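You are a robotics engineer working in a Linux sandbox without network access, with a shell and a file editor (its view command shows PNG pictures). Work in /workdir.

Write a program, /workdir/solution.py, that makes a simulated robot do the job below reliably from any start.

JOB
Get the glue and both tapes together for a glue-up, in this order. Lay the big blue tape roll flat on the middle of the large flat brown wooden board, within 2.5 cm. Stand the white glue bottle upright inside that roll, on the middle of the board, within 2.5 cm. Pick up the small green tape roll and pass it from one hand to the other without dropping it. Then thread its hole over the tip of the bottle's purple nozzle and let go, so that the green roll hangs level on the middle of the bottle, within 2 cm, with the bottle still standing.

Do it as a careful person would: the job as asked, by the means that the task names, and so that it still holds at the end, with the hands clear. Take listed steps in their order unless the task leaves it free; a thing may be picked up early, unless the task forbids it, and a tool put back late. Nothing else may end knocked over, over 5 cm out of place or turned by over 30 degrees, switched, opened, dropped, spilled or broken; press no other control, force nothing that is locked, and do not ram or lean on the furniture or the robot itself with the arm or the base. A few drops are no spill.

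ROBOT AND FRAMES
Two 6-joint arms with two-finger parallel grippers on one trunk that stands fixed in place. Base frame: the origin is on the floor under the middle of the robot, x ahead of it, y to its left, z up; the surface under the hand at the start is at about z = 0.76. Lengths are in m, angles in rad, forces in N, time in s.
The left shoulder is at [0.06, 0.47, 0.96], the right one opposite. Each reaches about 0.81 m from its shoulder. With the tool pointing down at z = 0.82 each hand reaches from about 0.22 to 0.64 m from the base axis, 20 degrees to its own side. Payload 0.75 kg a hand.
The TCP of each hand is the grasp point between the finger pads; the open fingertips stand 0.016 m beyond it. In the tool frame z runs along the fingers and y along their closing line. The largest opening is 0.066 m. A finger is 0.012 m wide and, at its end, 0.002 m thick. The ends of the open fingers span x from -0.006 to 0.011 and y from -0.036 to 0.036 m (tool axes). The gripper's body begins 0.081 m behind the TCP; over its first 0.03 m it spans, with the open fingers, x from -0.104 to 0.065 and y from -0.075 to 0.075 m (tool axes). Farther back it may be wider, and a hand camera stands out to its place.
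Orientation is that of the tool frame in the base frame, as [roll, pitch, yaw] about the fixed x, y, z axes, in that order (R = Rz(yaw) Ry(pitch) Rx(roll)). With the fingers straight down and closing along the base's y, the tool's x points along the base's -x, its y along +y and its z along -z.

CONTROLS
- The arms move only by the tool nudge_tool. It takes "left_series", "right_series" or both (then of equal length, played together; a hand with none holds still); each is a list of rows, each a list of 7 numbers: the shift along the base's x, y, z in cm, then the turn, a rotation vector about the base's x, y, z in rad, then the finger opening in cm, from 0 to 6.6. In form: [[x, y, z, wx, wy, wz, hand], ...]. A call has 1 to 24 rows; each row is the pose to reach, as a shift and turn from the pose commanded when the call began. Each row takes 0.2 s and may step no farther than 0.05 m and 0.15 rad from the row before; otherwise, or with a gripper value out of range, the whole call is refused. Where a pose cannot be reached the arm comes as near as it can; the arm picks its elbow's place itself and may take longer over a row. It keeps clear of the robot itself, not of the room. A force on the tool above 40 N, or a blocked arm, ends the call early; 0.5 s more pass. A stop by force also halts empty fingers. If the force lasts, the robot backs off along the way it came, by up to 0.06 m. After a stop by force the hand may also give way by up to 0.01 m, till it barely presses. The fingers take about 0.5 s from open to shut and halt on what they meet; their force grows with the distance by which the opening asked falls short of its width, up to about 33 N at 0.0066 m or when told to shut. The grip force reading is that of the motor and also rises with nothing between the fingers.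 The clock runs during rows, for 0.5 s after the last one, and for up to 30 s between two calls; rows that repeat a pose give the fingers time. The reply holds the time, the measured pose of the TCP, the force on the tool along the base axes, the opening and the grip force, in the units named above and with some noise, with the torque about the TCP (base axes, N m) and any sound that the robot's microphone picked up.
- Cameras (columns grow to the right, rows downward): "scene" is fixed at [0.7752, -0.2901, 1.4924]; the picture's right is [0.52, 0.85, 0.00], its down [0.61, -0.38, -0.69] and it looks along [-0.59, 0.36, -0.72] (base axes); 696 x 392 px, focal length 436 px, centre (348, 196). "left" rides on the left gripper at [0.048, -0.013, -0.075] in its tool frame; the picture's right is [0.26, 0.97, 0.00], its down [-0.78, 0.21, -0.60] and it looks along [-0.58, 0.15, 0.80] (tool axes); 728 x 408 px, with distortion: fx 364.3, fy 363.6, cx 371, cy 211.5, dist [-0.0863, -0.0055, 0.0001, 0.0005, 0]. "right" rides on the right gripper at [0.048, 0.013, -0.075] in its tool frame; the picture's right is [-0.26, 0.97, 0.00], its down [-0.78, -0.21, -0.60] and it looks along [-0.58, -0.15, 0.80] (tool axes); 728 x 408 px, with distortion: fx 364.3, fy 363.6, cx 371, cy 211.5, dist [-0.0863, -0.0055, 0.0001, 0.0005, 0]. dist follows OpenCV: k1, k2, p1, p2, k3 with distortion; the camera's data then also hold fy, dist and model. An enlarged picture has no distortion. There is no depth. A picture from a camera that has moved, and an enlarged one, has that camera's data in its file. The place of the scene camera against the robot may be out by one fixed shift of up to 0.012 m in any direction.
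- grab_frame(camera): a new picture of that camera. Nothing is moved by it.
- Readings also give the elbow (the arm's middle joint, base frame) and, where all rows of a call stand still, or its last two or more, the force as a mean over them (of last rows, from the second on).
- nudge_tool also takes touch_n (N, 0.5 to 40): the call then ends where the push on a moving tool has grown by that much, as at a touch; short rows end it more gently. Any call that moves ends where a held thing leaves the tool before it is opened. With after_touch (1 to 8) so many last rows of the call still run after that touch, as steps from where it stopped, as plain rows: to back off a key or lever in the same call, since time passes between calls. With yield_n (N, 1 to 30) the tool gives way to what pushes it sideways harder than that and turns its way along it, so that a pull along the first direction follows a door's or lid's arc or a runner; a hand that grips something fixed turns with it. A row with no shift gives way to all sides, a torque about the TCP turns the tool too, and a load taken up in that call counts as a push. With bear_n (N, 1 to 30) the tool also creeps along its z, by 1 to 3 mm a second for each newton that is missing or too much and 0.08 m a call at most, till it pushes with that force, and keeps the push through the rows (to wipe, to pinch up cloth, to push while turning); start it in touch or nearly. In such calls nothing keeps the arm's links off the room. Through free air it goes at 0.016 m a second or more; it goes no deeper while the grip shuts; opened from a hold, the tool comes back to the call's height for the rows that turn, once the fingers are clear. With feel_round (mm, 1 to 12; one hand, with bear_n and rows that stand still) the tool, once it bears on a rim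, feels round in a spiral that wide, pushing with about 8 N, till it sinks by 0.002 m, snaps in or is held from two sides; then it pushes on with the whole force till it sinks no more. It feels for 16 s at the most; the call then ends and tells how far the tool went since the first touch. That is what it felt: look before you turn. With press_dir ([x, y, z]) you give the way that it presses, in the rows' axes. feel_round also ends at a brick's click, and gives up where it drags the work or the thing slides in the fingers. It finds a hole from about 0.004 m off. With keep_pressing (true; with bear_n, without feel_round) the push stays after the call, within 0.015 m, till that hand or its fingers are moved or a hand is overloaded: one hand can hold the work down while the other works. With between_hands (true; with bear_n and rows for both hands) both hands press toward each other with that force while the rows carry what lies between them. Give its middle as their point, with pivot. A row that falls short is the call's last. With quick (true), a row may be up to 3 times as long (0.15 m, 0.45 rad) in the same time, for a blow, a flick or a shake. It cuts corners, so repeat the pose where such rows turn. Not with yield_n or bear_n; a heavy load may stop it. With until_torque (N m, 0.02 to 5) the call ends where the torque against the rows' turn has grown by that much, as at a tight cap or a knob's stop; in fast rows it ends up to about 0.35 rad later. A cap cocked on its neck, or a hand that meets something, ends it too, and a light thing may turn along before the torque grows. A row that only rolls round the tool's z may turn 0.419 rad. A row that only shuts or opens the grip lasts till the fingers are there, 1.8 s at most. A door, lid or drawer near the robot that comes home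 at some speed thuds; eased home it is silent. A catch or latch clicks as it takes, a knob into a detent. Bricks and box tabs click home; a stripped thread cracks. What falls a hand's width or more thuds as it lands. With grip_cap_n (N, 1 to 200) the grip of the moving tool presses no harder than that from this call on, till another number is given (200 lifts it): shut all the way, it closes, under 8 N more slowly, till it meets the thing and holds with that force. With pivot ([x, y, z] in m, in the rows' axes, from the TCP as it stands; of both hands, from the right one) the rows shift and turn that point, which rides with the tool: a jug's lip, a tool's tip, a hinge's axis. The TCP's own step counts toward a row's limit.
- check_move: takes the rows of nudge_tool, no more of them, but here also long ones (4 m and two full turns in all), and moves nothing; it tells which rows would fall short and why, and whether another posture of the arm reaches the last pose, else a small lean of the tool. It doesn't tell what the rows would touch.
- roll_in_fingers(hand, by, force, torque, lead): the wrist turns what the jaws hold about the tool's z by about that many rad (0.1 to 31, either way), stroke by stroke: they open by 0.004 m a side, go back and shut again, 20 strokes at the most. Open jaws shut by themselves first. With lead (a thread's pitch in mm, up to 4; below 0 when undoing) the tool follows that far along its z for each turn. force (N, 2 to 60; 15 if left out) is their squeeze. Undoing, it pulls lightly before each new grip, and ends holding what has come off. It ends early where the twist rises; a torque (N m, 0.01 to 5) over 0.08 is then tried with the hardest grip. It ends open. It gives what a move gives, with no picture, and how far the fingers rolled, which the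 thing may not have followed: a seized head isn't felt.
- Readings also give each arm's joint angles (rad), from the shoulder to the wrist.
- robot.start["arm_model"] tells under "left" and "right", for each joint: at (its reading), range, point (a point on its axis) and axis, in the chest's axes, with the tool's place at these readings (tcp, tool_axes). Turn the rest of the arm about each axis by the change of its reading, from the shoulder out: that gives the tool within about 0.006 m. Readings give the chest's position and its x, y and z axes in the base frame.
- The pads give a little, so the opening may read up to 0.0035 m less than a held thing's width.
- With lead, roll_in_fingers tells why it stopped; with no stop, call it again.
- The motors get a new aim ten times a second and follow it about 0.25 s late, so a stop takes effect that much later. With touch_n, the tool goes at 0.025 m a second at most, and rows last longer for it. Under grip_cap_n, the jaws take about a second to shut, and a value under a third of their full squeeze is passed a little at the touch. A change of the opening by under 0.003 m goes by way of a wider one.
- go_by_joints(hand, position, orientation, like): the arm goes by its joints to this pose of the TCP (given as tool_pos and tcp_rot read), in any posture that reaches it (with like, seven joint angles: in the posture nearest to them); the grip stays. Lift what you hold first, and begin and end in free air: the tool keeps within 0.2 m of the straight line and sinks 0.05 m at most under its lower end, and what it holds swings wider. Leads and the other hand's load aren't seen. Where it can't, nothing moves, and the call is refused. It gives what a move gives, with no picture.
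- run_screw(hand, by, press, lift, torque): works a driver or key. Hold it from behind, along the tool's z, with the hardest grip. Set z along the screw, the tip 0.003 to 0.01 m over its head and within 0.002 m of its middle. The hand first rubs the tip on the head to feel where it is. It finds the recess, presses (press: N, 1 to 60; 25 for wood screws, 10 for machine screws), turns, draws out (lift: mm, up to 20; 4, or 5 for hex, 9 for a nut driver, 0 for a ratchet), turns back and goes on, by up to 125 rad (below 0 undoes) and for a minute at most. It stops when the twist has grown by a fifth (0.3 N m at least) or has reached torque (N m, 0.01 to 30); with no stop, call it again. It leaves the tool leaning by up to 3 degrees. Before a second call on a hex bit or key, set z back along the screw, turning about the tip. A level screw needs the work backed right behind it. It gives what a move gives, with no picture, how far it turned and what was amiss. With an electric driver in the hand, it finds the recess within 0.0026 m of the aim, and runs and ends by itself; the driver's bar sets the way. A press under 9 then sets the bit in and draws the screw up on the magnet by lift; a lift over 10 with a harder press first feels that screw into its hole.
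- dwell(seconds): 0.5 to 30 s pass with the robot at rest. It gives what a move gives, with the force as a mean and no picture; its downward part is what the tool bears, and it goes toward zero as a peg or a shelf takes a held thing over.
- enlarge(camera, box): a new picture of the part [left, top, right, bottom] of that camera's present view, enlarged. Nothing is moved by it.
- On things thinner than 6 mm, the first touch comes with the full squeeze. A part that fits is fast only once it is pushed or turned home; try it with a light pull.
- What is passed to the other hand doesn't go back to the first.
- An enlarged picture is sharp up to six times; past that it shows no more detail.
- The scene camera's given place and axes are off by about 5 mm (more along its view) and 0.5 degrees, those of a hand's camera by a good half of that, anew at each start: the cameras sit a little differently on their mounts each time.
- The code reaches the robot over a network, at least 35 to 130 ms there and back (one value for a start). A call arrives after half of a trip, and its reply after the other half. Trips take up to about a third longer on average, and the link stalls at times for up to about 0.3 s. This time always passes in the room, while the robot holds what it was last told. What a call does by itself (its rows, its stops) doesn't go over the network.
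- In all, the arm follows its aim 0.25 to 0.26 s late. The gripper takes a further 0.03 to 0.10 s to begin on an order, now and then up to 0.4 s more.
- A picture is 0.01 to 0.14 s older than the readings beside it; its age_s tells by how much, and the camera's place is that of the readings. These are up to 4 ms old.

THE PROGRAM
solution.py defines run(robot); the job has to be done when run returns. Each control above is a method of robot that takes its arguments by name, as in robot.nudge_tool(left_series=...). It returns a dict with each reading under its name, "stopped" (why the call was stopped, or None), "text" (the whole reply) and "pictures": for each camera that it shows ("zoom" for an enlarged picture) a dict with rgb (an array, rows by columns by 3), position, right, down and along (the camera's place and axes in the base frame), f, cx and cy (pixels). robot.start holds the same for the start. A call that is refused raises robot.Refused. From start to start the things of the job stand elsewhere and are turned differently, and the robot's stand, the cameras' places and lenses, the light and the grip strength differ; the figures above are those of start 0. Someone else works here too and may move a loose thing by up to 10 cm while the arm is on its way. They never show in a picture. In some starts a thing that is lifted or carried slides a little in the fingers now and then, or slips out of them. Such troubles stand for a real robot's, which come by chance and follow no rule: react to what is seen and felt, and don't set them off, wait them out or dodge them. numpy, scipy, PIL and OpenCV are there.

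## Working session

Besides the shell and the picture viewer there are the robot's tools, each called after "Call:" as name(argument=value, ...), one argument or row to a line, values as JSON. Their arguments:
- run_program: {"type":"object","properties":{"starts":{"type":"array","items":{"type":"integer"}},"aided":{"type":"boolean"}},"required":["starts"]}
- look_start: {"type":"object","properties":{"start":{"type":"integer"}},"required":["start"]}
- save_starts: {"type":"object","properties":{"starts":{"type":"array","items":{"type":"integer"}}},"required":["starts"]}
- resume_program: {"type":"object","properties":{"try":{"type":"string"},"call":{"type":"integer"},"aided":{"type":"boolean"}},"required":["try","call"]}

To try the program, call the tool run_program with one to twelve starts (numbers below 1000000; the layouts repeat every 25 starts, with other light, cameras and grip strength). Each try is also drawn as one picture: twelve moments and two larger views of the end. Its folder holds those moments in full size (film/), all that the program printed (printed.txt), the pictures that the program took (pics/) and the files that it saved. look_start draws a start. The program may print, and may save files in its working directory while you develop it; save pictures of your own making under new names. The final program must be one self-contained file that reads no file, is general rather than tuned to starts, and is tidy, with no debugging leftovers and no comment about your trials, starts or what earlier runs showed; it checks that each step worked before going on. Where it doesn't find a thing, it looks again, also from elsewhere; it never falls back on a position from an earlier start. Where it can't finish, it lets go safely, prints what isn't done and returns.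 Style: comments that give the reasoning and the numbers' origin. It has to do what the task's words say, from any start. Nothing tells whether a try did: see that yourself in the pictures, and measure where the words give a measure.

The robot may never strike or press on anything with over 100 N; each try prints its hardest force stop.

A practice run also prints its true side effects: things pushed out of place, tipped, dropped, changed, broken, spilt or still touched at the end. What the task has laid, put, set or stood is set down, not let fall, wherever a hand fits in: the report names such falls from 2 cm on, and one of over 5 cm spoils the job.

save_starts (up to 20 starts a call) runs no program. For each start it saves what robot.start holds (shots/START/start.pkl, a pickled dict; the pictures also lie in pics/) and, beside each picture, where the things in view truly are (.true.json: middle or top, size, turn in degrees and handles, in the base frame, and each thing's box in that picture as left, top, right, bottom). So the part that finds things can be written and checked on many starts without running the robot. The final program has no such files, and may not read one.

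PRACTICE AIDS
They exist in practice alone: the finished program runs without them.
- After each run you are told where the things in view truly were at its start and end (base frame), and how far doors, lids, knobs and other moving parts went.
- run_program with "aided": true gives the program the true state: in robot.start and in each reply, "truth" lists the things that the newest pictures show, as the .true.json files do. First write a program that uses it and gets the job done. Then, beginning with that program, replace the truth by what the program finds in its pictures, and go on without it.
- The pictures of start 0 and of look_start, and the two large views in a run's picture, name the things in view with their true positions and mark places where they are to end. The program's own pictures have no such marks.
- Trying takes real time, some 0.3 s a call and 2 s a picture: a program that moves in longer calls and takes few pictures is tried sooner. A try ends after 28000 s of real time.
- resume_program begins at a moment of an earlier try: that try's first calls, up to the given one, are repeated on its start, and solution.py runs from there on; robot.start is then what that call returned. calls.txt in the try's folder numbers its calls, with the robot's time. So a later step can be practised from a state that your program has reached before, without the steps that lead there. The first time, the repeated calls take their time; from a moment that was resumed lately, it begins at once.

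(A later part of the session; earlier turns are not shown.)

Call:
run_program(
  starts=[124,149,174,127,132,137],
  aided=true,
)

```text
start 124: the program ran to its end; ended at 234 s after 242 calls; force stops 0; side effects: none; picture: runs/026_start124/film.png
truly, at the start (base frame, m): masking tape middle [0.278, 0.07, 0.772], turned -79.0 degrees; walnut offcut middle [0.497, 0.063, 0.77], turned -41.0 degrees; glue bottle middle [0.384, 0.352, 0.847], turned 88.0 degrees; insulating tape middle [0.342, -0.212, 0.769], turned 13.0 degrees; guitar neck middle [0.539, -0.407, 0.787], turned -90.0 degrees; guitar body middle [0.503, -0.613, 0.794], turned -90.0 degrees; guitar volume knob middle [0.432, -0.672, 0.821], turned to 270.0 degrees (shut 0.0, open 270.0); plush towel middle [0.531, -0.573, 0.766], its own corners [[0.212, -0.369, 0.765], [0.212, -0.771, 0.765], [0.849, -0.778, 0.764], [0.848, -0.375, 0.764]], 100% lying open; inner tone knob middle [0.407, -0.708, 0.821], turned to 135.0 degrees (shut 0.0, open 270.0); pickup selector switch middle [0.442, -0.725, 0.828], turned to 28.0 degrees (shut -28.0, open 28.0); outer tone knob middle [0.376, -0.737, 0.821], turned to 270.0 degrees (shut 0.0, open 270.0); bench brush middle [0.518, 0.369, 0.783], turned -90.0 degrees; maple test block middle [0.61, 0.5, 0.795], turned -78.0 degrees; first tuning key middle [0.736, -0.454, 0.796], turned to 0.0 degrees (shut 0.0, open 360.0); polishing cloth middle [0.516, -0.17, 0.768], its own corners [[0.456, -0.04, 0.761], [0.534, -0.191, 0.761], [0.559, -0.299, 0.761], [0.654, -0.159, 0.761]], 70% lying open; pencil middle [0.595, 0.355, 0.764], turned -81.0 degrees
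truly, at the end (base frame, m): masking tape middle [0.497, 0.065, 0.792], turned -51.0 degrees; walnut offcut middle [0.497, 0.063, 0.77], turned -41.0 degrees; glue bottle middle [0.498, 0.064, 0.867], turned 45.0 degrees; insulating tape middle [0.498, 0.063, 0.91], turned -68.0 degrees; bench brush middle [0.518, 0.369, 0.783], turned -90.0 degrees; pencil middle [0.595, 0.355, 0.764], turned -81.0 degrees; red test probe middle [0.675, 0.095, 0.765], turned -90.0 degrees; black test probe middle [0.675, 0.245, 0.765], turned -90.0 degrees; polishing cloth middle [0.516, -0.17, 0.768], its own corners [[0.456, -0.04, 0.761], [0.534, -0.191, 0.761], [0.559, -0.299, 0.761], [0.654, -0.159, 0.761]], 70% lying open; guitar end jack plug middle [0.65, -0.129, 0.767], turned 179.0 degrees; maple test block middle [0.61, 0.5, 0.795], turned -78.0 degrees; amp end jack plug middle [0.72, -0.13, 0.767], turned 178.0 degrees
truly, parts that move: guitar volume knob turns from 0 (shut) to 270 (open) degrees: 270 at the start, 270 to 270 on the way, 270 at the end; inner tone knob turns from 0 (shut) to 270 (open) degrees: 135 at the start, 135 to 135 on the way, 135 at the end; pickup selector switch turns from -28 (shut) to 28 (open) degrees: 28 at the start, 28 to 28 on the way, 28 at the end; outer tone knob turns from 0 (shut) to 270 (open) degrees: 270 at the start, 270 to 270 on the way, 270 at the end; first tuning key turns from 0 (shut) to 360 (open) degrees: 0 at the start, 0 to 0 on the way, 0 at the end; second tuning key turns from 0 (shut) to 360 (open) degrees: 0 at the start, 0 to 0 on the way, 0 at the end; lamp head turns from -60 (shut) to 60 (open) degrees: -60 at the start, -60 to -60 on the way, -60 at the end; meter dial turns from 0 (shut) to 110 (open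) degrees: 0 at the start, 0 to 0 on the way, 0 at the end
Trouble: something has moved.
The job is done.
looks 51 calls 242 real 354

start 149: the program ran to its end; ended at 244 s after 222 calls; force stops 0; side effects: none; picture: runs/026_start149/film.png
truly, at the start (base frame, m): masking tape middle [0.278, 0.07, 0.772], turned -79.0 degrees; walnut offcut middle [0.497, 0.063, 0.77], turned -41.0 degrees; glue bottle middle [0.384, 0.352, 0.847], turned 88.0 degrees; insulating tape middle [0.342, -0.212, 0.769], turned 13.0 degrees; polishing cloth middle [0.516, -0.17, 0.768], its own corners [[0.456, -0.04, 0.761], [0.534, -0.191, 0.761], [0.559, -0.299, 0.761], [0.654, -0.159, 0.761]], 70% lying open; bench brush middle [0.518, 0.369, 0.783], turned -90.0 degrees
truly, at the end (base frame, m): masking tape middle [0.498, 0.064, 0.792], turned -64.0 degrees; walnut offcut middle [0.497, 0.063, 0.77], turned -41.0 degrees; glue bottle middle [0.498, 0.063, 0.867], turned 45.0 degrees; insulating tape middle [0.498, 0.063, 0.91], turned -80.0 degrees; bench brush middle [0.518, 0.369, 0.783], turned -90.0 degrees; pencil middle [0.595, 0.355, 0.764], turned -81.0 degrees; red test probe middle [0.675, 0.095, 0.765], turned -90.0 degrees; black test probe middle [0.675, 0.245, 0.765], turned -90.0 degrees; polishing cloth middle [0.516, -0.17, 0.768], its own corners [[0.456, -0.04, 0.761], [0.534, -0.191, 0.761], [0.559, -0.299, 0.761], [0.654, -0.159, 0.761]], 70% lying open; guitar end jack plug middle [0.65, -0.129, 0.767], turned 179.0 degrees; maple test block middle [0.61, 0.5, 0.795], turned -78.0 degrees; amp end jack plug middle [0.72, -0.13, 0.767], turned 178.0 degrees
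truly, parts that move: guitar volume knob turns from 0 (shut) to 270 (open) degrees: 270 at the start, 270 to 270 on the way, 270 at the end; inner tone knob turns from 0 (shut) to 270 (open) degrees: 135 at the start, 135 to 135 on the way, 135 at the end; pickup selector switch turns from -28 (shut) to 28 (open) degrees: 28 at the start, 28 to 28 on the way, 28 at the end; outer tone knob turns from 0 (shut) to 270 (open) degrees: 270 at the start, 270 to 270 on the way, 270 at the end; lamp head turns from -60 (shut) to 60 (open) degrees: -60 at the start, -60 to -60 on the way, -60 at the end; meter dial turns from 0 (shut) to 110 (open) degrees: 0 at the start, 0 to 0 on the way, 0 at the end
The job is done.
looks 57 calls 222 real 386

start 174: the program ran to its end; ended at 219 s after 237 calls; force stops 0; side effects: none; picture: runs/026_start174/film.png
truly, at the start (base frame, m): masking tape middle [0.278, 0.07, 0.772], turned -79.0 degrees; walnut offcut middle [0.497, 0.063, 0.77], turned -41.0 degrees; glue bottle middle [0.384, 0.352, 0.847], turned 88.0 degrees; insulating tape middle [0.342, -0.212, 0.769], turned 13.0 degrees; bench brush middle [0.518, 0.369, 0.783], turned -90.0 degrees; polishing cloth middle [0.516, -0.17, 0.768], its own corners [[0.455, -0.04, 0.761], [0.534, -0.191, 0.761], [0.559, -0.299, 0.761], [0.654, -0.159, 0.761]], 70% lying open; pencil middle [0.595, 0.355, 0.764], turned -81.0 degrees; maple test block middle [0.61, 0.5, 0.795], turned -78.0 degrees
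truly, at the end (base frame, m): masking tape middle [0.497, 0.063, 0.792], turned -49.0 degrees; walnut offcut middle [0.497, 0.063, 0.77], turned -41.0 degrees; glue bottle middle [0.498, 0.062, 0.867], turned 45.0 degrees; insulating tape middle [0.498, 0.062, 0.91], turned -83.0 degrees; bench brush middle [0.518, 0.369, 0.783], turned -90.0 degrees; pencil middle [0.595, 0.355, 0.764], turned -81.0 degrees; red test probe middle [0.675, 0.095, 0.765], turned -90.0 degrees; black test probe middle [0.675, 0.245, 0.765], turned -90.0 degrees; polishing cloth middle [0.516, -0.17, 0.768], its own corners [[0.455, -0.04, 0.761], [0.534, -0.191, 0.761], [0.559, -0.299, 0.761], [0.654, -0.159, 0.761]], 70% lying open; guitar end jack plug middle [0.65, -0.13, 0.767], turned 179.0 degrees; maple test block middle [0.61, 0.5, 0.795], turned -78.0 degrees; amp end jack plug middle [0.72, -0.13, 0.767], turned 178.0 degrees
truly, parts that move: guitar volume knob turns from 0 (shut) to 270 (open) degrees: 270 at the start, 270 to 270 on the way, 270 at the end; inner tone knob turns from 0 (shut) to 270 (open) degrees: 135 at the start, 135 to 135 on the way, 135 at the end; pickup selector switch turns from -28 (shut) to 28 (open) degrees: 28 at the start, 28 to 28 on the way, 28 at the end; outer tone knob turns from 0 (shut) to 270 (open) degrees: 270 at the start, 270 to 270 on the way, 270 at the end; fourth tuning key turns from 0 (shut) to 360 (open) degrees: -0 at the start, -0 to -0 on the way, -0 at the end; third tuning key turns from 0 (shut) to 360 (open) degrees: 0 at the start, 0 to 0 on the way, 0 at the end; first tuning key turns from 0 (shut) to 360 (open) degrees: 0 at the start, 0 to 0 on the way, 0 at the end; second tuning key turns from 0 (shut) to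 360 (open) degrees: 0 at the start, 0 to 0 on the way, 0 at the end
The job is done.
looks 51 calls 237 real 379

start 127: the program ran to its end; ended at 273 s after 244 calls; force stops 0; side effects: none; picture: runs/026_start127/film.png
truly, at the start (base frame, m): masking tape middle [0.479, 0.542, 0.772], turned 46.0 degrees; walnut offcut middle [0.696, 0.639, 0.77], turned -112.0 degrees; glue bottle middle [0.45, 0.668, 0.847], turned 121.0 degrees; insulating tape middle [0.73, 0.313, 0.769], turned -1.0 degrees
truly, at the end (base frame, m): masking tape middle [0.697, 0.639, 0.792], turned -21.0 degrees; walnut offcut middle [0.697, 0.639, 0.77], turned -112.0 degrees; glue bottle middle [0.698, 0.639, 0.867], turned 135.0 degrees; insulating tape middle [0.698, 0.639, 0.91], turned 87.0 degrees; polishing cloth middle [0.91, 0.457, 0.768], its own corners [[0.774, 0.506, 0.761], [0.936, 0.455, 0.761], [1.031, 0.395, 0.761], [0.999, 0.563, 0.761]], 70% lying open; red test probe middle [0.834, 0.757, 0.765], turned -45.0 degrees; bench brush middle [0.53, 0.839, 0.783], turned -45.0 degrees; pencil middle [0.594, 0.884, 0.764], turned -36.0 degrees; black test probe middle [0.728, 0.863, 0.765], turned -45.0 degrees; guitar end jack plug middle [0.975, 0.58, 0.767], turned -136.0 degrees; amp end jack plug middle [1.025, 0.63, 0.767], turned -137.0 degrees
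truly, parts that move: tools drawer slides from 0 (shut) to 400 (open) mm: 0 at the start, 0 to 0 on the way, 0 at the end; meter dial turns from 0 (shut) to 110 (open) degrees: 0 at the start, 0 to 0 on the way, 0 at the end
The job is done.
looks 57 calls 244 real 406

start 132: the program ran to its end; ended at 289 s after 248 calls; force stops 0; side effects: none; picture: runs/026_start132/film.png
truly, at the start (base frame, m): masking tape middle [0.019, -0.722, 0.772], turned -104.0 degrees; walnut offcut middle [0.003, -0.972, 0.77], turned -29.0 degrees; glue bottle middle [0.253, -0.839, 0.847], turned -99.0 degrees; insulating tape middle [-0.222, -0.694, 0.769], turned -21.0 degrees
truly, at the end (base frame, m): masking tape middle [0.004, -0.973, 0.792], turned -107.0 degrees; walnut offcut middle [0.003, -0.972, 0.77], turned -29.0 degrees; glue bottle middle [0.005, -0.975, 0.867], turned -163.0 degrees; insulating tape middle [0.005, -0.975, 0.91], turned -100.0 degrees; polishing cloth middle [-0.22, -0.966, 0.768], its own corners [[-0.09, -0.906, 0.761], [-0.241, -0.984, 0.761], [-0.349, -1.009, 0.761], [-0.209, -1.104, 0.761]], 70% lying open; guitar end jack plug middle [-0.179, -1.1, 0.767], turned 89.0 degrees; red test probe middle [0.045, -1.125, 0.765], turned -180.0 degrees; amp end jack plug middle [-0.18, -1.17, 0.767], turned 88.0 degrees; black test probe middle [0.195, -1.125, 0.765], turned 180.0 degrees; pencil middle [0.305, -1.045, 0.764], turned -171.0 degrees; bench brush middle [0.319, -0.968, 0.783], turned -180.0 degrees
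truly, parts that move: meter dial turns from 0 (shut) to 110 (open) degrees: 0 at the start, 0 to 0 on the way, 0 at the end; tools drawer slides from 0 (shut) to 400 (open) mm: 0 at the start, 0 to 0 on the way, 0 at the end
The job is done.
looks 57 calls 248 real 395

start 137: the program ran to its end; ended at 225 s after 236 calls; force stops 0; side effects: none; picture: runs/026_start137/film.png
truly, at the start (base frame, m): masking tape middle [0.308, -0.059, 0.772], turned 89.0 degrees; walnut offcut middle [0.471, -0.097, 0.77], turned -73.0 degrees; glue bottle middle [0.41, 0.118, 0.847], turned -98.0 degrees; insulating tape middle [0.315, -0.272, 0.769], turned 59.0 degrees; bench brush middle [0.518, 0.169, 0.783], turned -90.0 degrees; polishing cloth middle [0.516, -0.37, 0.768], its own corners [[0.456, -0.24, 0.761], [0.534, -0.391, 0.761], [0.559, -0.499, 0.761], [0.654, -0.359, 0.761]], 70% lying open; pencil middle [0.595, 0.155, 0.764], turned -81.0 degrees; maple test block middle [0.61, 0.3, 0.795], turned -78.0 degrees
truly, at the end (base frame, m): masking tape middle [0.471, -0.098, 0.792], turned 73.0 degrees; walnut offcut middle [0.471, -0.097, 0.77], turned -73.0 degrees; glue bottle middle [0.472, -0.096, 0.867], turned -120.0 degrees; insulating tape middle [0.472, -0.096, 0.91], turned 11.0 degrees; bench brush middle [0.518, 0.169, 0.783], turned -90.0 degrees; pencil middle [0.595, 0.155, 0.764], turned -81.0 degrees; black test probe middle [0.675, 0.045, 0.765], turned -90.0 degrees; red test probe middle [0.675, -0.105, 0.765], turned -90.0 degrees; polishing cloth middle [0.516, -0.37, 0.768], its own corners [[0.456, -0.24, 0.761], [0.534, -0.391, 0.761], [0.559, -0.499, 0.761], [0.654, -0.359, 0.761]], 70% lying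 open; maple test block middle [0.61, 0.3, 0.795], turned -78.0 degrees; guitar end jack plug middle [0.65, -0.329, 0.767], turned 179.0 degrees
truly, parts that move: meter dial turns from 0 (shut) to 110 (open) degrees: 0 at the start, 0 to 0 on the way, 0 at the end
The job is done.
looks 53 calls 236 real 382
```

```bash
cd /workdir; python3 dev/summ.py 26 | sed 's/[0-9]*:doubt [a-z]* //g' | cut -c1-250; for s in 124 149 174 127 132 137; do for h in left right; do echo "$s $h: $(grep "mount $h" runs/026_start$s/trace.txt | sed 's/.*all \(\[[^]]*\]\) one \(\[[^]]*\]\)/\1\2/; s/ //g' | tr '\n' ' ')"; done; done | cut -c1-260
```

```text
026_start124 n=51 0:search bottle c9 0:search green c11 Lblu15 5:corr6/2.3 Lbot60 Rgre0 29:search green c134 32:!something has moved. Rgre0 Lgre90 51:The job is done. || lean 2.1/2   seat[ -0.1  -0.7 119.8] tip[ 0.3 -2.2]
026_start127 n=57 0:search bottle c9 0:search green c11 Lblu30 Lbot60 Lgre30 35:park left green c139 Rgre15 Lgre90 57:The job is done. || lean 0.1/0   seat[  0.4   0.2 119.9] tip[ 0.1 -0.2]
026_start132 n=57 0:search bottle c8 0:search green c10 Rblu0 Rbot60 Rgre0 33:park right green c129 34:corr20/3.0 Lgre16 41:miss6 Rgre90 57:The job is done. || lean 0.4/1   seat[  0.4  -0.4 120. ] tip[0.2 0.3]
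026_start137 n=53 0:search bottle c11 0:search green c14 Rblu15 Rbot45 19:miss12 Rgre0 Lgre90 53:The job is done. || lean 0.4/0   seat[ -0.1  -0.3 119.9] tip[-0.1  0.5]
026_start149 n=57 0:search bottle c10 0:search green c13 Lblu15 Lbot60 Rgre0 Lgre90 57:The job is done. || lean 1.0/1   seat[ -0.   -0.1 120.1] tip[ 0.1 -1. ]
026_start174 n=51 0:search bottle c10 0:search green c13 Lblu15 Lbot60 Rgre0 Lgre90 51:The job is done. || lean 0.7/0   seat[ -0.2   0.1 120.1] tip[-0.6  0.4]
124 left: [-4.75,0.25,5.75][-4.75,0.25,5.75] [-4.75,0.25,5.75][-4.75,0.0,5.5] [-4.5,0.25,5.25][-3.25,0.25,7.0] [-4.5,0.25,5.25][-4.5,0.25,5.5] [-4.5,0.25,5.25][-4.5,0.0,5.25] [-4.5,0.25,5.25][-4.25,0.25,4.25] 
124 right: [-1.25,-0.5,7.0][-1.25,-0.5,7.0] [0.75,1.75,-1.25][0.75,2.0,-1.75] [0.75,1.75,-1.5][0.75,1.75,-1.25] [0.75,1.75,-1.25][0.75,2.0,-1.75] [0.75,1.75,-1.25][0.75,2.0,-1.75] [0.75,2.0,-1.75][1.0,2.0,-2.25] 
149 left: [2.75,0.75,-1.5][2.75,0.75,-1.5] [2.75,0.75,-1.25][2.75,0.75,-1.25] [2.75,0.75,-1.25][4.75,1.0,10.0] [3.0,0.75,-1.75][3.0,0.75,-1.75] [3.0,0.75,-1.5][1.25,3.25,5.5] 
149 right: [1.0,-1.0,-4.5][1.0,-1.0,-4.5] [0.75,-1.0,-4.0][1.0,-1.25,-4.25] [1.0,-1.0,-4.5][1.0,-1.0,-5.0] [0.75,-1.0,-4.0][1.0,-1.25,-4.25] [1.0,-1.0,-4.5][1.0,-1.0,-4.25] 
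174 left: [0.75,-0.75,1.75][0.75,-0.75,1.75] [0.75,-0.75,2.0][0.75,-0.75,2.0] [0.75,-0.75,2.0][2.0,-0.25,8.0] [0.75,-0.75,2.0][0.75,-0.75,1.75] [0.75,-0.75,2.0][0.75,-0.5,2.5] 
174 right: [1.25,-2.75,-1.5][1.25,-2.75,-1.5] [1.25,-3.0,-1.25][1.25,-3.0,-1.25] [1.25,-3.0,-1.25][1.25,-3.0,-1.0] [1.25,-3.0,-1.25][1.25,-3.0,-1.0] [1.25,-3.0,-1.25][1.25,-3.0,-1.0] 
127 left: [-2.75,0.25,-1.25][-2.75,0.25,-1.25] [-2.75,0.25,-1.25][-7.0,-2.0,8.75] [-2.75,0.25,-1.25][-2.75,0.0,-1.25] [-2.75,0.25,-1.25][-2.75,0.25,-1.25] [-2.75,0.25,-1.5][-2.75,0.25,-1.5] [-2.75,0.25,-1.5][-6.5,-2.0,11.25] 
127 right: [-1.5,-2.25,1.75][-1.5,-2.25,1.75] [-1.5,-2.25,1.75][-1.5,-2.5,2.0] [-1.25,-2.25,1.5][-1.25,-2.25,1.25] [-1.25,-2.25,1.5][-1.25,-2.25,2.0] [-1.25,-2.25,1.5][-1.0,-2.0,0.25] [-1.25,-2.25,1.25][-1.25,-2.25,1.25] [-1.25,-2.25,1.25][-1.5,-2.0,2.75] 
132 left: [0.75,-1.25,0.75][0.75,-1.25,0.75] [0.75,-1.25,0.75][-0.75,1.25,6.75] [0.75,-1.25,0.25][-0.75,1.25,6.75] [0.75,-1.25,0.25][0.75,-1.25,0.75] [0.75,-1.25,0.25][1.0,-1.5,0.25] [0.75,-1.25,0.25][3.0,-0.25,-5.5] [0.75,-1.25,0.25][0.75,-1.25,-0.25] 
132 right: [-0.75,-2.75,-1.25][-0.75,-2.75,-1.25] [-0.75,-2.75,-1.25][-0.75,-2.5,-1.75] [-0.75,-2.75,-1.25][-0.75,-2.5,-1.25] [-0.75,-2.75,-1.25][-0.75,-2.5,-1.5] [-0.75,-2.75,-1.25][-0.75,-2.5,-1.25] [-0.75,-2.5,-1.25][-2.5,-5.25,5.5] 
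137 left: [1.5,-1.25,2.75][1.5,-1.25,2.75] [1.5,-1.25,2.25][1.5,-1.25,2.25] [1.5,-1.25,2.25][1.5,-1.25,2.25] [1.5,-1.25,2.25][4.0,-4.25,-7.0] [1.5,-1.25,2.5][-5.0,-3.0,3.75] 
137 right: [-0.5,0.25,0.0][-0.5,0.25,0.0] [-0.75,0.5,0.25][-0.75,0.5,0.25] [-0.75,0.5,0.5][-2.25,-2.25,7.25] [-0.75,0.5,0.5][-0.5,0.5,0.0] [-0.75,0.5,0.5][-0.75,0.25,0.75] 
```

```bash
cd /workdir && ls && wc -l dev/src/*.py && cat dev/build.py && cat dev/src/a_geom.py dev/src/b_things.py
```

```text
dev
pics
runs
shots
solution.py
start0
  122 dev/src/a_geom.py
   90 dev/src/b_things.py
  297 dev/src/c_vision.py
  236 dev/src/d_arm.py
  324 dev/src/e_world.py
  270 dev/src/f_plan.py
  355 dev/src/g_job.py
 1694 total
import glob,sys
s=''.join(open(f).read() for f in sorted(glob.glob('/workdir/dev/src/*.py')))
for extra in sys.argv[1:]: s+=open('/workdir/dev/%s.py'%extra).read()
open('/workdir/solution.py','w').write(s); compile(s,'solution.py','exec'); print(len(s.splitlines()),'lines')
import itertools
from contextlib import suppress

import cv2
import numpy as np
from scipy.spatial.transform import Rotation

DEG = np.pi / 180
UP = np.array([0.0, 0.0, 1.0])
HANDS = ("left", "right")
OTHER = {"left": "right", "right": "left"}
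BENCH_Z = 0.76          # height of the bench top, from the job's description
OPEN = 0.066            # the largest opening of the fingers


# ---------------------------------------------------------------------------------------------
# Poses are 4 x 4 matrices. A small move is six numbers: a shift and a rotation vector, both in
# base axes, the turn being about the pose's own origin (as in the rows of nudge_tool).
# ---------------------------------------------------------------------------------------------

def rot(vector):
    return Rotation.from_rotvec(vector).as_matrix()


def rot_x(a):
    c, s = np.cos(a), np.sin(a)
    return np.array([[1, 0, 0], [0, c, -s], [0, s, c]])


def rot_y(a):
    c, s = np.cos(a), np.sin(a)
    return np.array([[c, 0, s], [0, 1, 0], [-s, 0, c]])


def rot_z(a):
    c, s = np.cos(a), np.sin(a)
    return np.array([[c, -s, 0], [s, c, 0], [0, 0, 1]])


def pose(position=(0, 0, 0), axes=np.eye(3)):
    T = np.eye(4)
    T[:3, :3], T[:3, 3] = axes, position
    return T


def inverse(T):
    return pose(-T[:3, :3].T @ T[:3, 3], T[:3, :3].T)


def to_world(T, points):
    return points @ T[:3, :3].T + T[:3, 3]


def to_local(T, points):
    return (points - T[:3, 3]) @ T[:3, :3]


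def shifted(T, shift):
    return pose(T[:3, 3] + shift, T[:3, :3])


def moved(T, move):
    return pose(T[:3, 3] + move[:3], rot(move[3:]) @ T[:3, :3])


def move_between(start, end):
    turn = Rotation.from_matrix(end[:3, :3] @ start[:3, :3].T).as_rotvec()
    return np.r_[end[:3, 3] - start[:3, 3], turn]


def lever(arm):
    """Turns a small move of a rigid body at one point into that at a point `arm` away from it."""
    A = np.eye(6)
    A[:3, 3:] = np.cross(arm, np.eye(3))
    return A


def roll_pitch_yaw(T):
    yaw = np.arctan2(T[1, 0], T[0, 0])
    R = rot_z(-yaw) @ T[:3, :3]
    return [float(np.arctan2(-R[1, 2], R[1, 1])), float(np.arctan2(-R[2, 0], R[0, 0])), float(yaw)]


def norm(v):
    return np.linalg.norm(v, axis=-1)


def heading(v):
    return np.arctan2(v[1], v[0])


def lean(T):
    """The angle between a pose's z axis and the vertical."""
    return np.arccos(np.clip(T[2, 2], -1, 1))


def levelled(T):
    """The pose turned the shortest way so that its z axis points up."""
    axis = np.cross(T[:3, 2], UP)
    return moved(T, np.r_[0, 0, 0, axis / (norm(axis) + 1e-12) * lean(T)])


def outside(*gaps):
    """Distance to a solid, from the distances beyond its faces that stand at right angles."""
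    gaps = np.stack(gaps)
    return np.sqrt((np.maximum(gaps, 0) ** 2).sum(0)) + np.minimum(gaps.max(0), 0)


def box_distance(points, low, high):
    return outside(*np.moveaxis(np.maximum(np.array(low) - points, points - np.array(high)), -1, 0))


def rod_distance(points, a, b, radius):
    along = np.clip((points - a) @ (b - a) / ((b - a) @ (b - a)), 0, 1)
    return norm(points - a - along[..., None] * (b - a)) - radius


def oval(half_x, half_y, z, power=2.0, count=64):
    """Points on a level superellipse (power 2: an ellipse)."""
    a = np.linspace(0, 2 * np.pi, count, endpoint=False)
    radius = (np.abs(np.cos(a)) ** power + np.abs(np.sin(a)) ** power) ** (-1 / power)
    return np.stack([half_x * radius * np.cos(a), half_y * radius * np.sin(a), np.full(count, z)], 1)


# ---------------------------------------------------------------------------------------------
# The things of the job. Each has convex parts of one colour (for its outline in a picture) and
# a distance function (for what it hides and what may touch it). Its origin is the middle of its
# underside. The sizes were measured on the things themselves.
# ---------------------------------------------------------------------------------------------

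def stances(count, span, lift=0.0, spin=0.0):
    """Ways to rest on a surface, at headings over the span: upright, or on the side with the origin lifted."""
    return [pose(UP * lift, rot_z(turn) @ rot_x(np.pi / 2 * (lift > 0)) @ rot_z(spin))
            for turn in np.arange(count) * span / count]


class Shape:
    def fade(self, p):
        """How far short of these points of the outline the colour may end."""
        return np.zeros(len(p))


class Roll(Shape):
    def __init__(self, colour, radius, core, hole, height):
        self.colour, self.radius, self.core, self.hole, self.height = colour, radius, core, hole, height
        self.wall = (radius + hole) / 2     # radius of the middle of the wall
        self.mark = np.array([0, 0, height])
        self.upright, self.fallen = stances(1, 0), stances(8, np.pi, radius)
        self.parts = [(colour, np.vstack([oval(radius, radius, z) for z in (0, height)]))]

    def distance(self, p):
        return outside(np.abs(norm(p[..., :2]) - self.wall) - (self.radius - self.hole) / 2,
                       np.abs(p[..., 2] - self.height / 2) - self.height / 2)

    def fade(self, p):
        """The glossy side mirrors the room for the last 5 mm before it turns out of sight."""
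        return 0.005 * (np.abs(p[:, 2] - self.height / 2) < 0.49 * self.height)

    def face_toward(self, eye):
        """The height of the flat face nearer to an eye, and the angle at which the eye stands over it."""
        above = eye[2] - self.height / 2
        return self.height * (above > 0), (abs(above) - self.height / 2) / norm(eye)


class Board(Shape):
    upright, fallen = stances(6, np.pi), []
    colour, radius, height = "wood", 0.092, 0.020
    half = (0.080, 0.045)
    mark = np.array([0, 0, height])
    parts = [("wood", np.array(list(itertools.product((-half[0], half[0]), (-half[1], half[1]), (0, height)))))]

    def distance(self, p):
        return box_distance(p, (-self.half[0], -self.half[1], 0), (*self.half, self.height))


class Bottle(Shape):
    upright = stances(3, np.pi)
    fallen = stances(24, 2 * np.pi, 0.0211) + stances(24, 2 * np.pi, 0.0331, np.pi / 2)
    colour, radius, height = "purple", 0.034, 0.174
    # Height, half width, half depth and superellipse power, from the foot up.
    body = np.array([[0.0, 0.0297, 0.0160, 2.56], [0.0045, 0.0331, 0.0211, 2.56], [0.0912, 0.0331, 0.0211, 2.56],
                     [0.0985, 0.0317, 0.0201, 2.6], [0.128, 0.0122, 0.0122, 2.0]])
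    # Height and radius.
    cap = np.array([[0.1322, 0.0146], [0.1469, 0.0146], [0.1515, 0.0073]])
    nozzle = np.array([[0.1515, 0.0073], [0.174, 0.0033]])
    mark = np.array([0, 0, 0.148])          # about the middle of all that is purple on top

    def __init__(self):
        self.parts = [("purple", np.vstack([oval(r, r, z) for z, r in self.cap])),
                      ("purple", np.vstack([oval(r, r, z, count=32) for z, r in self.nozzle])),
                      ("white", np.vstack([oval(a, b, z, power) for z, a, b, power in self.body]))]

    def distance(self, p):
        z, across = p[..., 2], norm(p[..., :2]) + 1e-9
        a, b, power = (np.interp(z, self.body[:, 0], self.body[:, k]) for k in (1, 2, 3))
        scale = (np.abs(p[..., 0] / a) ** power + np.abs(p[..., 1] / b) ** power) ** (1 / power) + 1e-9
        top = np.vstack([self.cap, self.nozzle[1:]])
        return np.minimum(outside(across * (1 - 1 / scale), np.maximum(-z, z - top[0, 0])),
                          outside(across - np.interp(z, *top.T), np.maximum(top[0, 0] - z, z - self.height)))

    @staticmethod
    def plain(p):
        """False where the dark labels on the two broad faces make the outline unusable."""
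        return (p[:, 2] < 0.006) | (p[:, 2] > 0.087) | (np.abs(p[:, 0]) > 0.031)


SHAPES = {"blue": Roll("blue", 0.056, 0.041, 0.038, 0.025),
          "green": Roll("green", 0.031, 0.0203, 0.0175, 0.019),
          "board": Board(), "bottle": Bottle()}
BASES = {"blue": {"board"}, "green": {"board", "blue"}, "board": set(), "bottle": {"board"}}    # what each may lie on
GREEN_SEAT = 0.1203     # the height on the bottle at which its shoulder gets as wide as the green roll's hole
LABELS = {"blue": "blue roll", "green": "green roll", "board": "board", "bottle": "glue bottle"}
```

```bash
cd /workdir && cat dev/src/c_vision.py
```

```text
# ---------------------------------------------------------------------------------------------
# Seeing: the things' outlines are fitted to colour edges in all pictures of one moment at once.
# The poses of the things and of the hands that carry the cameras are solved for together, so
# the degrees by which a hand lies off its readings are measured instead of trusted.
# ---------------------------------------------------------------------------------------------

# Hue range (degrees) and least saturation of each colour, wide enough for the cameras' casts.
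COLOURS = {"blue": (203, 240, 0.24), "green": (88, 165, 0.19), "purple": (248, 305, 0.22), "wood": (6, 38, 0.22)}
GRAZING = 0.15          # seen at a flatter angle than this, a roll's face mirrors the room and has no colour


def ramp(x, zero, one):
    return np.clip((x - zero) / (one - zero), 0, 1)


def sample(image, pixels):
    pixels = pixels.astype(np.float32)
    return cv2.remap(image, pixels[..., 0], pixels[..., 1], cv2.INTER_LINEAR, borderMode=cv2.BORDER_REPLICATE)


class View:
    """A picture without distortion, from a camera that sits at `mount` on the named carrier."""

    def __init__(self, picture, carrier, mount):
        self.carrier, self.mount = carrier, mount
        self.rgb = picture["rgb"].astype(np.float32) / 255
        self.size = np.array(self.rgb.shape[1::-1])
        self.f = picture["f"]
        # The given centre counts from the picture's corner; arrays count from the first pixel's middle.
        self.centre = np.array([picture["cx"], picture["cy"]]) - 0.5
        self.maps = {}

    def camera(self, poses):
        return poses[self.carrier] @ self.mount

    def project(self, camera, points):
        p = to_local(camera, points)
        return self.centre + self.f * p[..., :2] / np.maximum(p[..., 2:], 1e-3), p[..., 2]

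    def ray(self, camera, pixel):
        return camera[:3, :3] @ np.r_[(pixel - self.centre) / self.f, 1]

    def contains(self, pixels, border=0):
        return np.all((pixels >= border) & (pixels <= self.size - 1 - border), axis=-1)

    def colour(self, name, scale=1.0):
        """How much each pixel of the scaled picture has the colour, from 0 to 1."""
        if (name, scale) not in self.maps and scale < 1:
            self.maps[name, scale] = cv2.resize(self.colour(name), None, fx=scale, fy=scale, interpolation=cv2.INTER_AREA)
        if (name, scale) not in self.maps:
            smooth = cv2.GaussianBlur(self.rgb, (0, 0), 0.7)
            hue, saturation, value = cv2.split(cv2.cvtColor(smooth, cv2.COLOR_RGB2HSV))
            if name == "white":
                score = smooth.min(2) * ramp(saturation, 0.36, 0.24)
            else:
                low, high, least = COLOURS[name]
                score = (ramp(hue, low - 5, low + 5) * ramp(hue, high + 5, high - 5)
                         * ramp(saturation, least - 0.05, least + 0.05) * ramp(saturation * value, 0.025, 0.055))
            self.maps[name, scale] = score.astype(np.float32)
        return self.maps[name, scale]


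def camera_pose(picture):
    axes = np.stack([picture["right"], picture["down"], picture["along"]], 1)
    return pose(picture["position"], Rotation.from_matrix(axes).as_matrix())


def loop_points(corners, pixels, depth, count):
    """Points spread along a closed outline, and its outward normals in the picture."""
    sides = np.roll(pixels, -1, 0) - pixels
    lengths = norm(sides) + 1e-9
    ends = np.cumsum(lengths)
    count = int(np.clip(ends[-1] / 3, 16, count))
    at = (np.arange(count) + 0.5) * ends[-1] / count
    i = np.searchsorted(ends, at)
    j = (i + 1) % len(pixels)
    t = 1 - (ends[i] - at) / lengths[i]
    t = t * depth[i] / (t * depth[i] + (1 - t) * depth[j])     # even steps in the picture, not in space
    normals = np.stack([sides[i, 1], -sides[i, 0]], 1) / lengths[i, None]
    normals *= np.sign(((pixels[i] - pixels.mean(0)) * normals).sum(1))[:, None]
    return corners[i] + t[:, None] * (corners[j] - corners[i]), normals


def silhouette(view, camera, shape, T):
    """The loops that bound a thing's colours: (colour, corners, pixels, depths, +1 or -1 for a hole)."""
    loops = []
    for colour, corners in shape.parts:
        pixels, depth = view.project(camera, to_world(T, corners))
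        if depth.min() < 0.008:
            return []
        hull = cv2.convexHull(pixels.astype(np.float32), returnPoints=False)[:, 0]
        loops.append((colour, corners[hull], pixels[hull], depth[hull], 1))
    if isinstance(shape, Roll):
        face, elevation = shape.face_toward(to_local(T, camera[:3, 3]))
        if elevation > GRAZING:             # the rim of the cardboard core
            corners = oval(shape.core, shape.core, face)
            loops.append((shape.colour, corners, *view.project(camera, to_world(T, corners)), -1))
    return loops


def outline(view, poses, name, solids=()):
    """Per colour, the points of a thing's outline (in its own frame) that this view can show,
    with their normals pointing away from the colour. `solids` are distance functions of
    whatever may stand in front."""
    shape, T, camera = SHAPES[name], poses[name], view.camera(poses)
    loops, pieces = silhouette(view, camera, shape, T), []
    for k, (colour, corners, pixels, depth, side) in enumerate(loops):
        points, normals = loop_points(corners, pixels, depth, 140)
        at, _ = view.project(camera, to_world(T, points))
        keep = view.contains(at, 5)
        if name == "bottle":
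            for other in {0, 1} - {k}:      # cap and nozzle merge with each other and cover the body
                hull = loops[other][2].astype(np.float32)
                keep &= np.array([cv2.pointPolygonTest(hull, tuple(p), True) < -2 for p in at])
            if colour == "white":
                keep &= shape.plain(points)
        if isinstance(shape, Roll):
            face, elevation = shape.face_toward(to_local(T, camera[:3, 3]))
            keep &= (np.abs(points[:, 2] - face) > 0.0005) | (not 0 < elevation < GRAZING)
        keep[keep] = ~hidden(to_world(T, points[keep]), camera[:3, 3], solids)
        if keep.any():
            pieces.append((colour, points[keep], side * normals[keep]))
    return pieces


def hidden(points, eye, solids):
    """Which points' lines of sight pass through a solid (stepping by the distance to the nearest)."""
    blocked = np.zeros(len(points), bool)
    if len(points) and solids:
        length = norm(eye - points)
        way, t = (eye - points) / length[:, None], np.full(len(points), 0.004)
        for _ in range(24):
            gap = np.min([solid(points + way * t[:, None]) for solid in solids], 0)
            blocked |= (gap < 0.0005) & (t < length - 0.02)
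            t = np.minimum(t + np.maximum(gap, 0.002), length)
    return blocked


def find_edges(view, colour, pixels, normals, reach, fade):
    """Along each normal, the offset of the nearest clear end of the colour, and whether there is one.
    Where the colour may fade out early (by `fade` pixels), the end is a sharp step soon after it."""
    steps = np.arange(-reach - 4, reach + 5)
    across = np.stack([-normals[:, 1], normals[:, 0]], 1)

    def profile(image, offsets):
        line = pixels[:, None] + offsets[..., None] * normals[:, None]
        return np.mean([sample(image, line + k * across[:, None]) for k in (-1.2, 0, 1.2)], 0)

    # White differs from its background by brightness alone; a quarter of the range is a clear step.
    level = profile(view.colour(colour), steps[None]) * (4 if colour == "white" else 1)
    inner = (level[:, :-8] + level[:, 1:-7] + level[:, 2:-6] + level[:, 3:-5]) / 4
    outer = (level[:, 5:-3] + level[:, 6:-2] + level[:, 7:-1] + level[:, 8:]) / 4
    rgb = profile(view.rgb, steps[None])
    deeper = profile(view.colour(colour), steps[4:-4] - fade[:, None])
    drop = np.where(fade[:, None] > 0, 4 * norm(rgb[:, 6:-2] - rgb[:, 2:-6]) * (np.maximum(inner, deeper) - outer), inner - outer)
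    padded = np.pad(drop, ((0, 0), (1, 1)), constant_values=np.inf)
    peak = (drop >= padded[:, :-2]) & (drop >= padded[:, 2:]) & (drop > 0.45)
    merit = np.where(peak, np.minimum(drop, 1) - 0.5 * np.abs(steps[4:-4]) / reach, -9)
    coarse = steps[4:-4][merit.argmax(1)]
    # The edge lies where the picture is half way between the colours on its two sides.
    fine = np.arange(-3, 3.1, 0.5)
    rgb = profile(view.rgb, coarse[:, None] + fine)
    contrast = rgb[:, :2].mean(1) - rgb[:, -2:].mean(1)
    share = ((rgb - rgb[:, -2:].mean(1)[:, None]) * contrast[:, None]).sum(2) / (norm(contrast)[:, None] ** 2 + 1e-6)
    return coarse - 3.25 + 0.5 * ramp(share, 0.2, 0.8).sum(1), peak.any(1)


def stencils(view, camera, name, T, scale):
    """Per colour, a small picture that is positive on the thing and negative in a band around it;
    and where its corner lies in the view, both scaled."""
    loops = silhouette(view, camera, SHAPES[name], T)
    if not loops:
        return {}, None
    pixels = (np.vstack([loop[2] for loop in loops]) + 0.5) * scale - 0.5
    band = max(2, int(0.008 * view.f * scale / loops[0][3].mean()))
    corner = np.floor(pixels.min(0)).astype(int) - band
    size = np.ceil(pixels.max(0)).astype(int) + band + 1 - corner
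    if size.max() > 3 * view.size.max() * scale:
        return {}, None
    masks = {}
    for colour, _, loop, _, side in loops:
        mask = masks.setdefault(colour, np.zeros(size[::-1], np.uint8))
        cv2.fillConvexPoly(mask, np.int32(((loop + 0.5) * scale - 0.5 - corner) * 16), int(side > 0), shift=4)
    if "white" in masks:
        masks["white"] &= 1 - masks["purple"]
    result = {}
    for colour, mask in masks.items():
        rim = cv2.dilate(mask, np.ones((2 * band + 1,) * 2, np.uint8)) - mask
        result[colour] = (mask / max(mask.sum(), 1) - 0.7 * rim / max(rim.sum(), 1)).astype(np.float32)
    return result, corner


def match(view, poses, name, reach, grain=0.0015):
    """The shift (at most `reach` pixels, in steps of `grain` m) that best lays a thing's colours
    on the view, and how well."""
    camera, shape = view.camera(poses), SHAPES[name]
    depth = max(to_local(camera, to_world(poses[name], shape.mark))[2], 0.03)
    scale = min(1.0, 2 ** np.round(np.log2(depth / view.f / grain)))
    weights, corner = stencils(view, camera, name, poses[name], scale)
    if not weights:
        return np.zeros(2), 0.0
    n, score = max(int(reach * scale), 1), 0
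    for colour, stencil in weights.items():
        window = cv2.warpAffine(view.colour(colour, scale), np.float32([[1, 0, n - corner[0]], [0, 1, n - corner[1]]]),
                                (stencil.shape[1] + 2 * n, stencil.shape[0] + 2 * n))
        score = score + cv2.matchTemplate(window, stencil, cv2.TM_CCORR)
    offsets = np.stack(np.meshgrid(np.arange(-n, n + 1), np.arange(-n, n + 1)), -1)
    best = np.unravel_index((score - 0.1 * (norm(offsets) / n) ** 2).argmax(), score.shape)
    return offsets[best] / scale, float(score[best])


# Six unknowns each: the bodies' poses, and by how much each arm's joints differ from their readings.
UNKNOWNS = ("scene", *HANDS, *SHAPES, "left joints", "right joints")
SLOT = {name: slice(6 * k, 6 * k + 6) for k, name in enumerate(UNKNOWNS)}


def slopes(view, poses, name, points, normals):
    """Where points of a thing show, and how they go along the normals as the bodies move."""
    camera, world = view.camera(poses), to_world(poses[name], points)
    at, depth = view.project(camera, world)
    slope = np.c_[view.f * normals, -((at - view.centre) * normals).sum(1)] / depth[:, None] @ camera[:3, :3].T
    J = np.zeros((len(points), 6 * len(UNKNOWNS)))
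    for owner, sign in ((name, 1), (view.carrier, -1)):
        J[:, SLOT[owner]] = sign * np.c_[slope, np.cross(world - poses[owner][:3, 3], slope)]
    return at, J


def solve(poses, expected, covariance, marks):
    """Robust least squares for all poses and their covariance, from what was expected and from
    marks. Each mark says that points of a thing lie on given lines in a view:
    (view, name, points, pixels on the lines, the lines' normals, spread in pixels, outlier bound)."""
    stiffness = np.linalg.inv(covariance)
    for _ in range(3):
        H = stiffness.copy()
        g = stiffness @ np.concatenate([move_between(poses[name], expected[name]) if name in poses else np.zeros(6)
                                        for name in UNKNOWNS])
        for view, name, points, pixels, normals, spread, bound in marks:
            at, J = slopes(view, poses, name, points, normals)
            error = ((pixels - at) * normals).sum(1)
            weight = 1 / (1 + (error / bound) ** 2) ** 2 / spread ** 2
            H += J.T @ (J * weight[:, None])
            g += J.T @ (error * weight)
        step = np.linalg.solve(H, g)
        poses = {name: moved(T, step[SLOT[name]]) for name, T in poses.items()}
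    return poses, np.linalg.inv(H)


def fit(expected, covariance, views, names, solids):
    """Fits the poses to the views: first each thing's colours as a whole, where it is least in
    doubt first, then its edges. Gives the poses, their covariance and, for each (view, thing),
    how many outline points found their edge and how many could have."""
    poses, spread, marks = expected, covariance, []

    def pieces(view, name):
        return outline(view, poses, name, solids(poses, view, name))

    def doubt(pair):
        _, J = slopes(pair[0], poses, pair[1], np.array([SHAPES[pair[1]].mark] * 2), np.eye(2))
        return np.sqrt(np.diag(J @ spread @ J.T).max())

    waiting = [(view, name) for view in views for name in names if pieces(view, name)]
    pairs = list(waiting)
    while waiting:
        view, name = pair = min(waiting, key=doubt)
        waiting.remove(pair)
        if doubt(pair) > 3:
            shift, score = match(view, poses, name, min(3 * doubt(pair) + 6, 250))
            if score > 0.4:
                point = SHAPES[name].mark
                pixel, depth = view.project(view.camera(poses), to_world(poses[name], point))
                marks.append((view, name, np.array([point] * 2), np.array([pixel + shift] * 2), np.eye(2),
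                              2 + 0.002 * view.f / depth, 1e4))
                poses, spread = solve(poses, expected, covariance, marks)
    for reach in (20, 14, 9, 6, 4, 4):
        marks, counts = [], []
        for view, name in pairs:
            for colour, points, normals in pieces(view, name):
                pixels, depth = view.project(view.camera(poses), to_world(poses[name], points))
                scale = view.f / depth.mean()
                # No edge is sought beyond 8 mm, where the roll's other rim or a neighbour begins.
                span = int(np.clip(0.008 * scale, 3, reach))
                offset, found = find_edges(view, colour, pixels, normals, span, SHAPES[name].fade(points) * scale)
                # Neighbouring points err alike, so each counts as 1.5 px or 0.6 mm of shape error off.
                blur = np.hypot(1.0, 0.0004 * scale)
                marks.append((view, name, points[found], (pixels + offset[:, None] * normals)[found], normals[found],
                              1.5 * blur * (2 if colour == "white" else 1), max(0.4 * span, 1.2 * blur)))
                counts.append(len(points))
        poses, spread = solve(poses, expected, covariance, marks)
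    support = {pair: np.zeros(2) for pair in pairs}
    for (view, name, points, pixels, normals, _, bound), count in zip(marks, counts):
        at, _ = view.project(view.camera(poses), to_world(poses[name], points))
        support[view, name] += (np.abs(((pixels - at) * normals).sum(1)) < bound).sum(), count
    # Where most of an outline is not found, the rest is chance or the edge of something in front.
    marks = [mark for mark in marks if support[mark[:2]][0] > 0.45 * support[mark[:2]][1]]
    return *solve(poses, expected, covariance, marks), support
```

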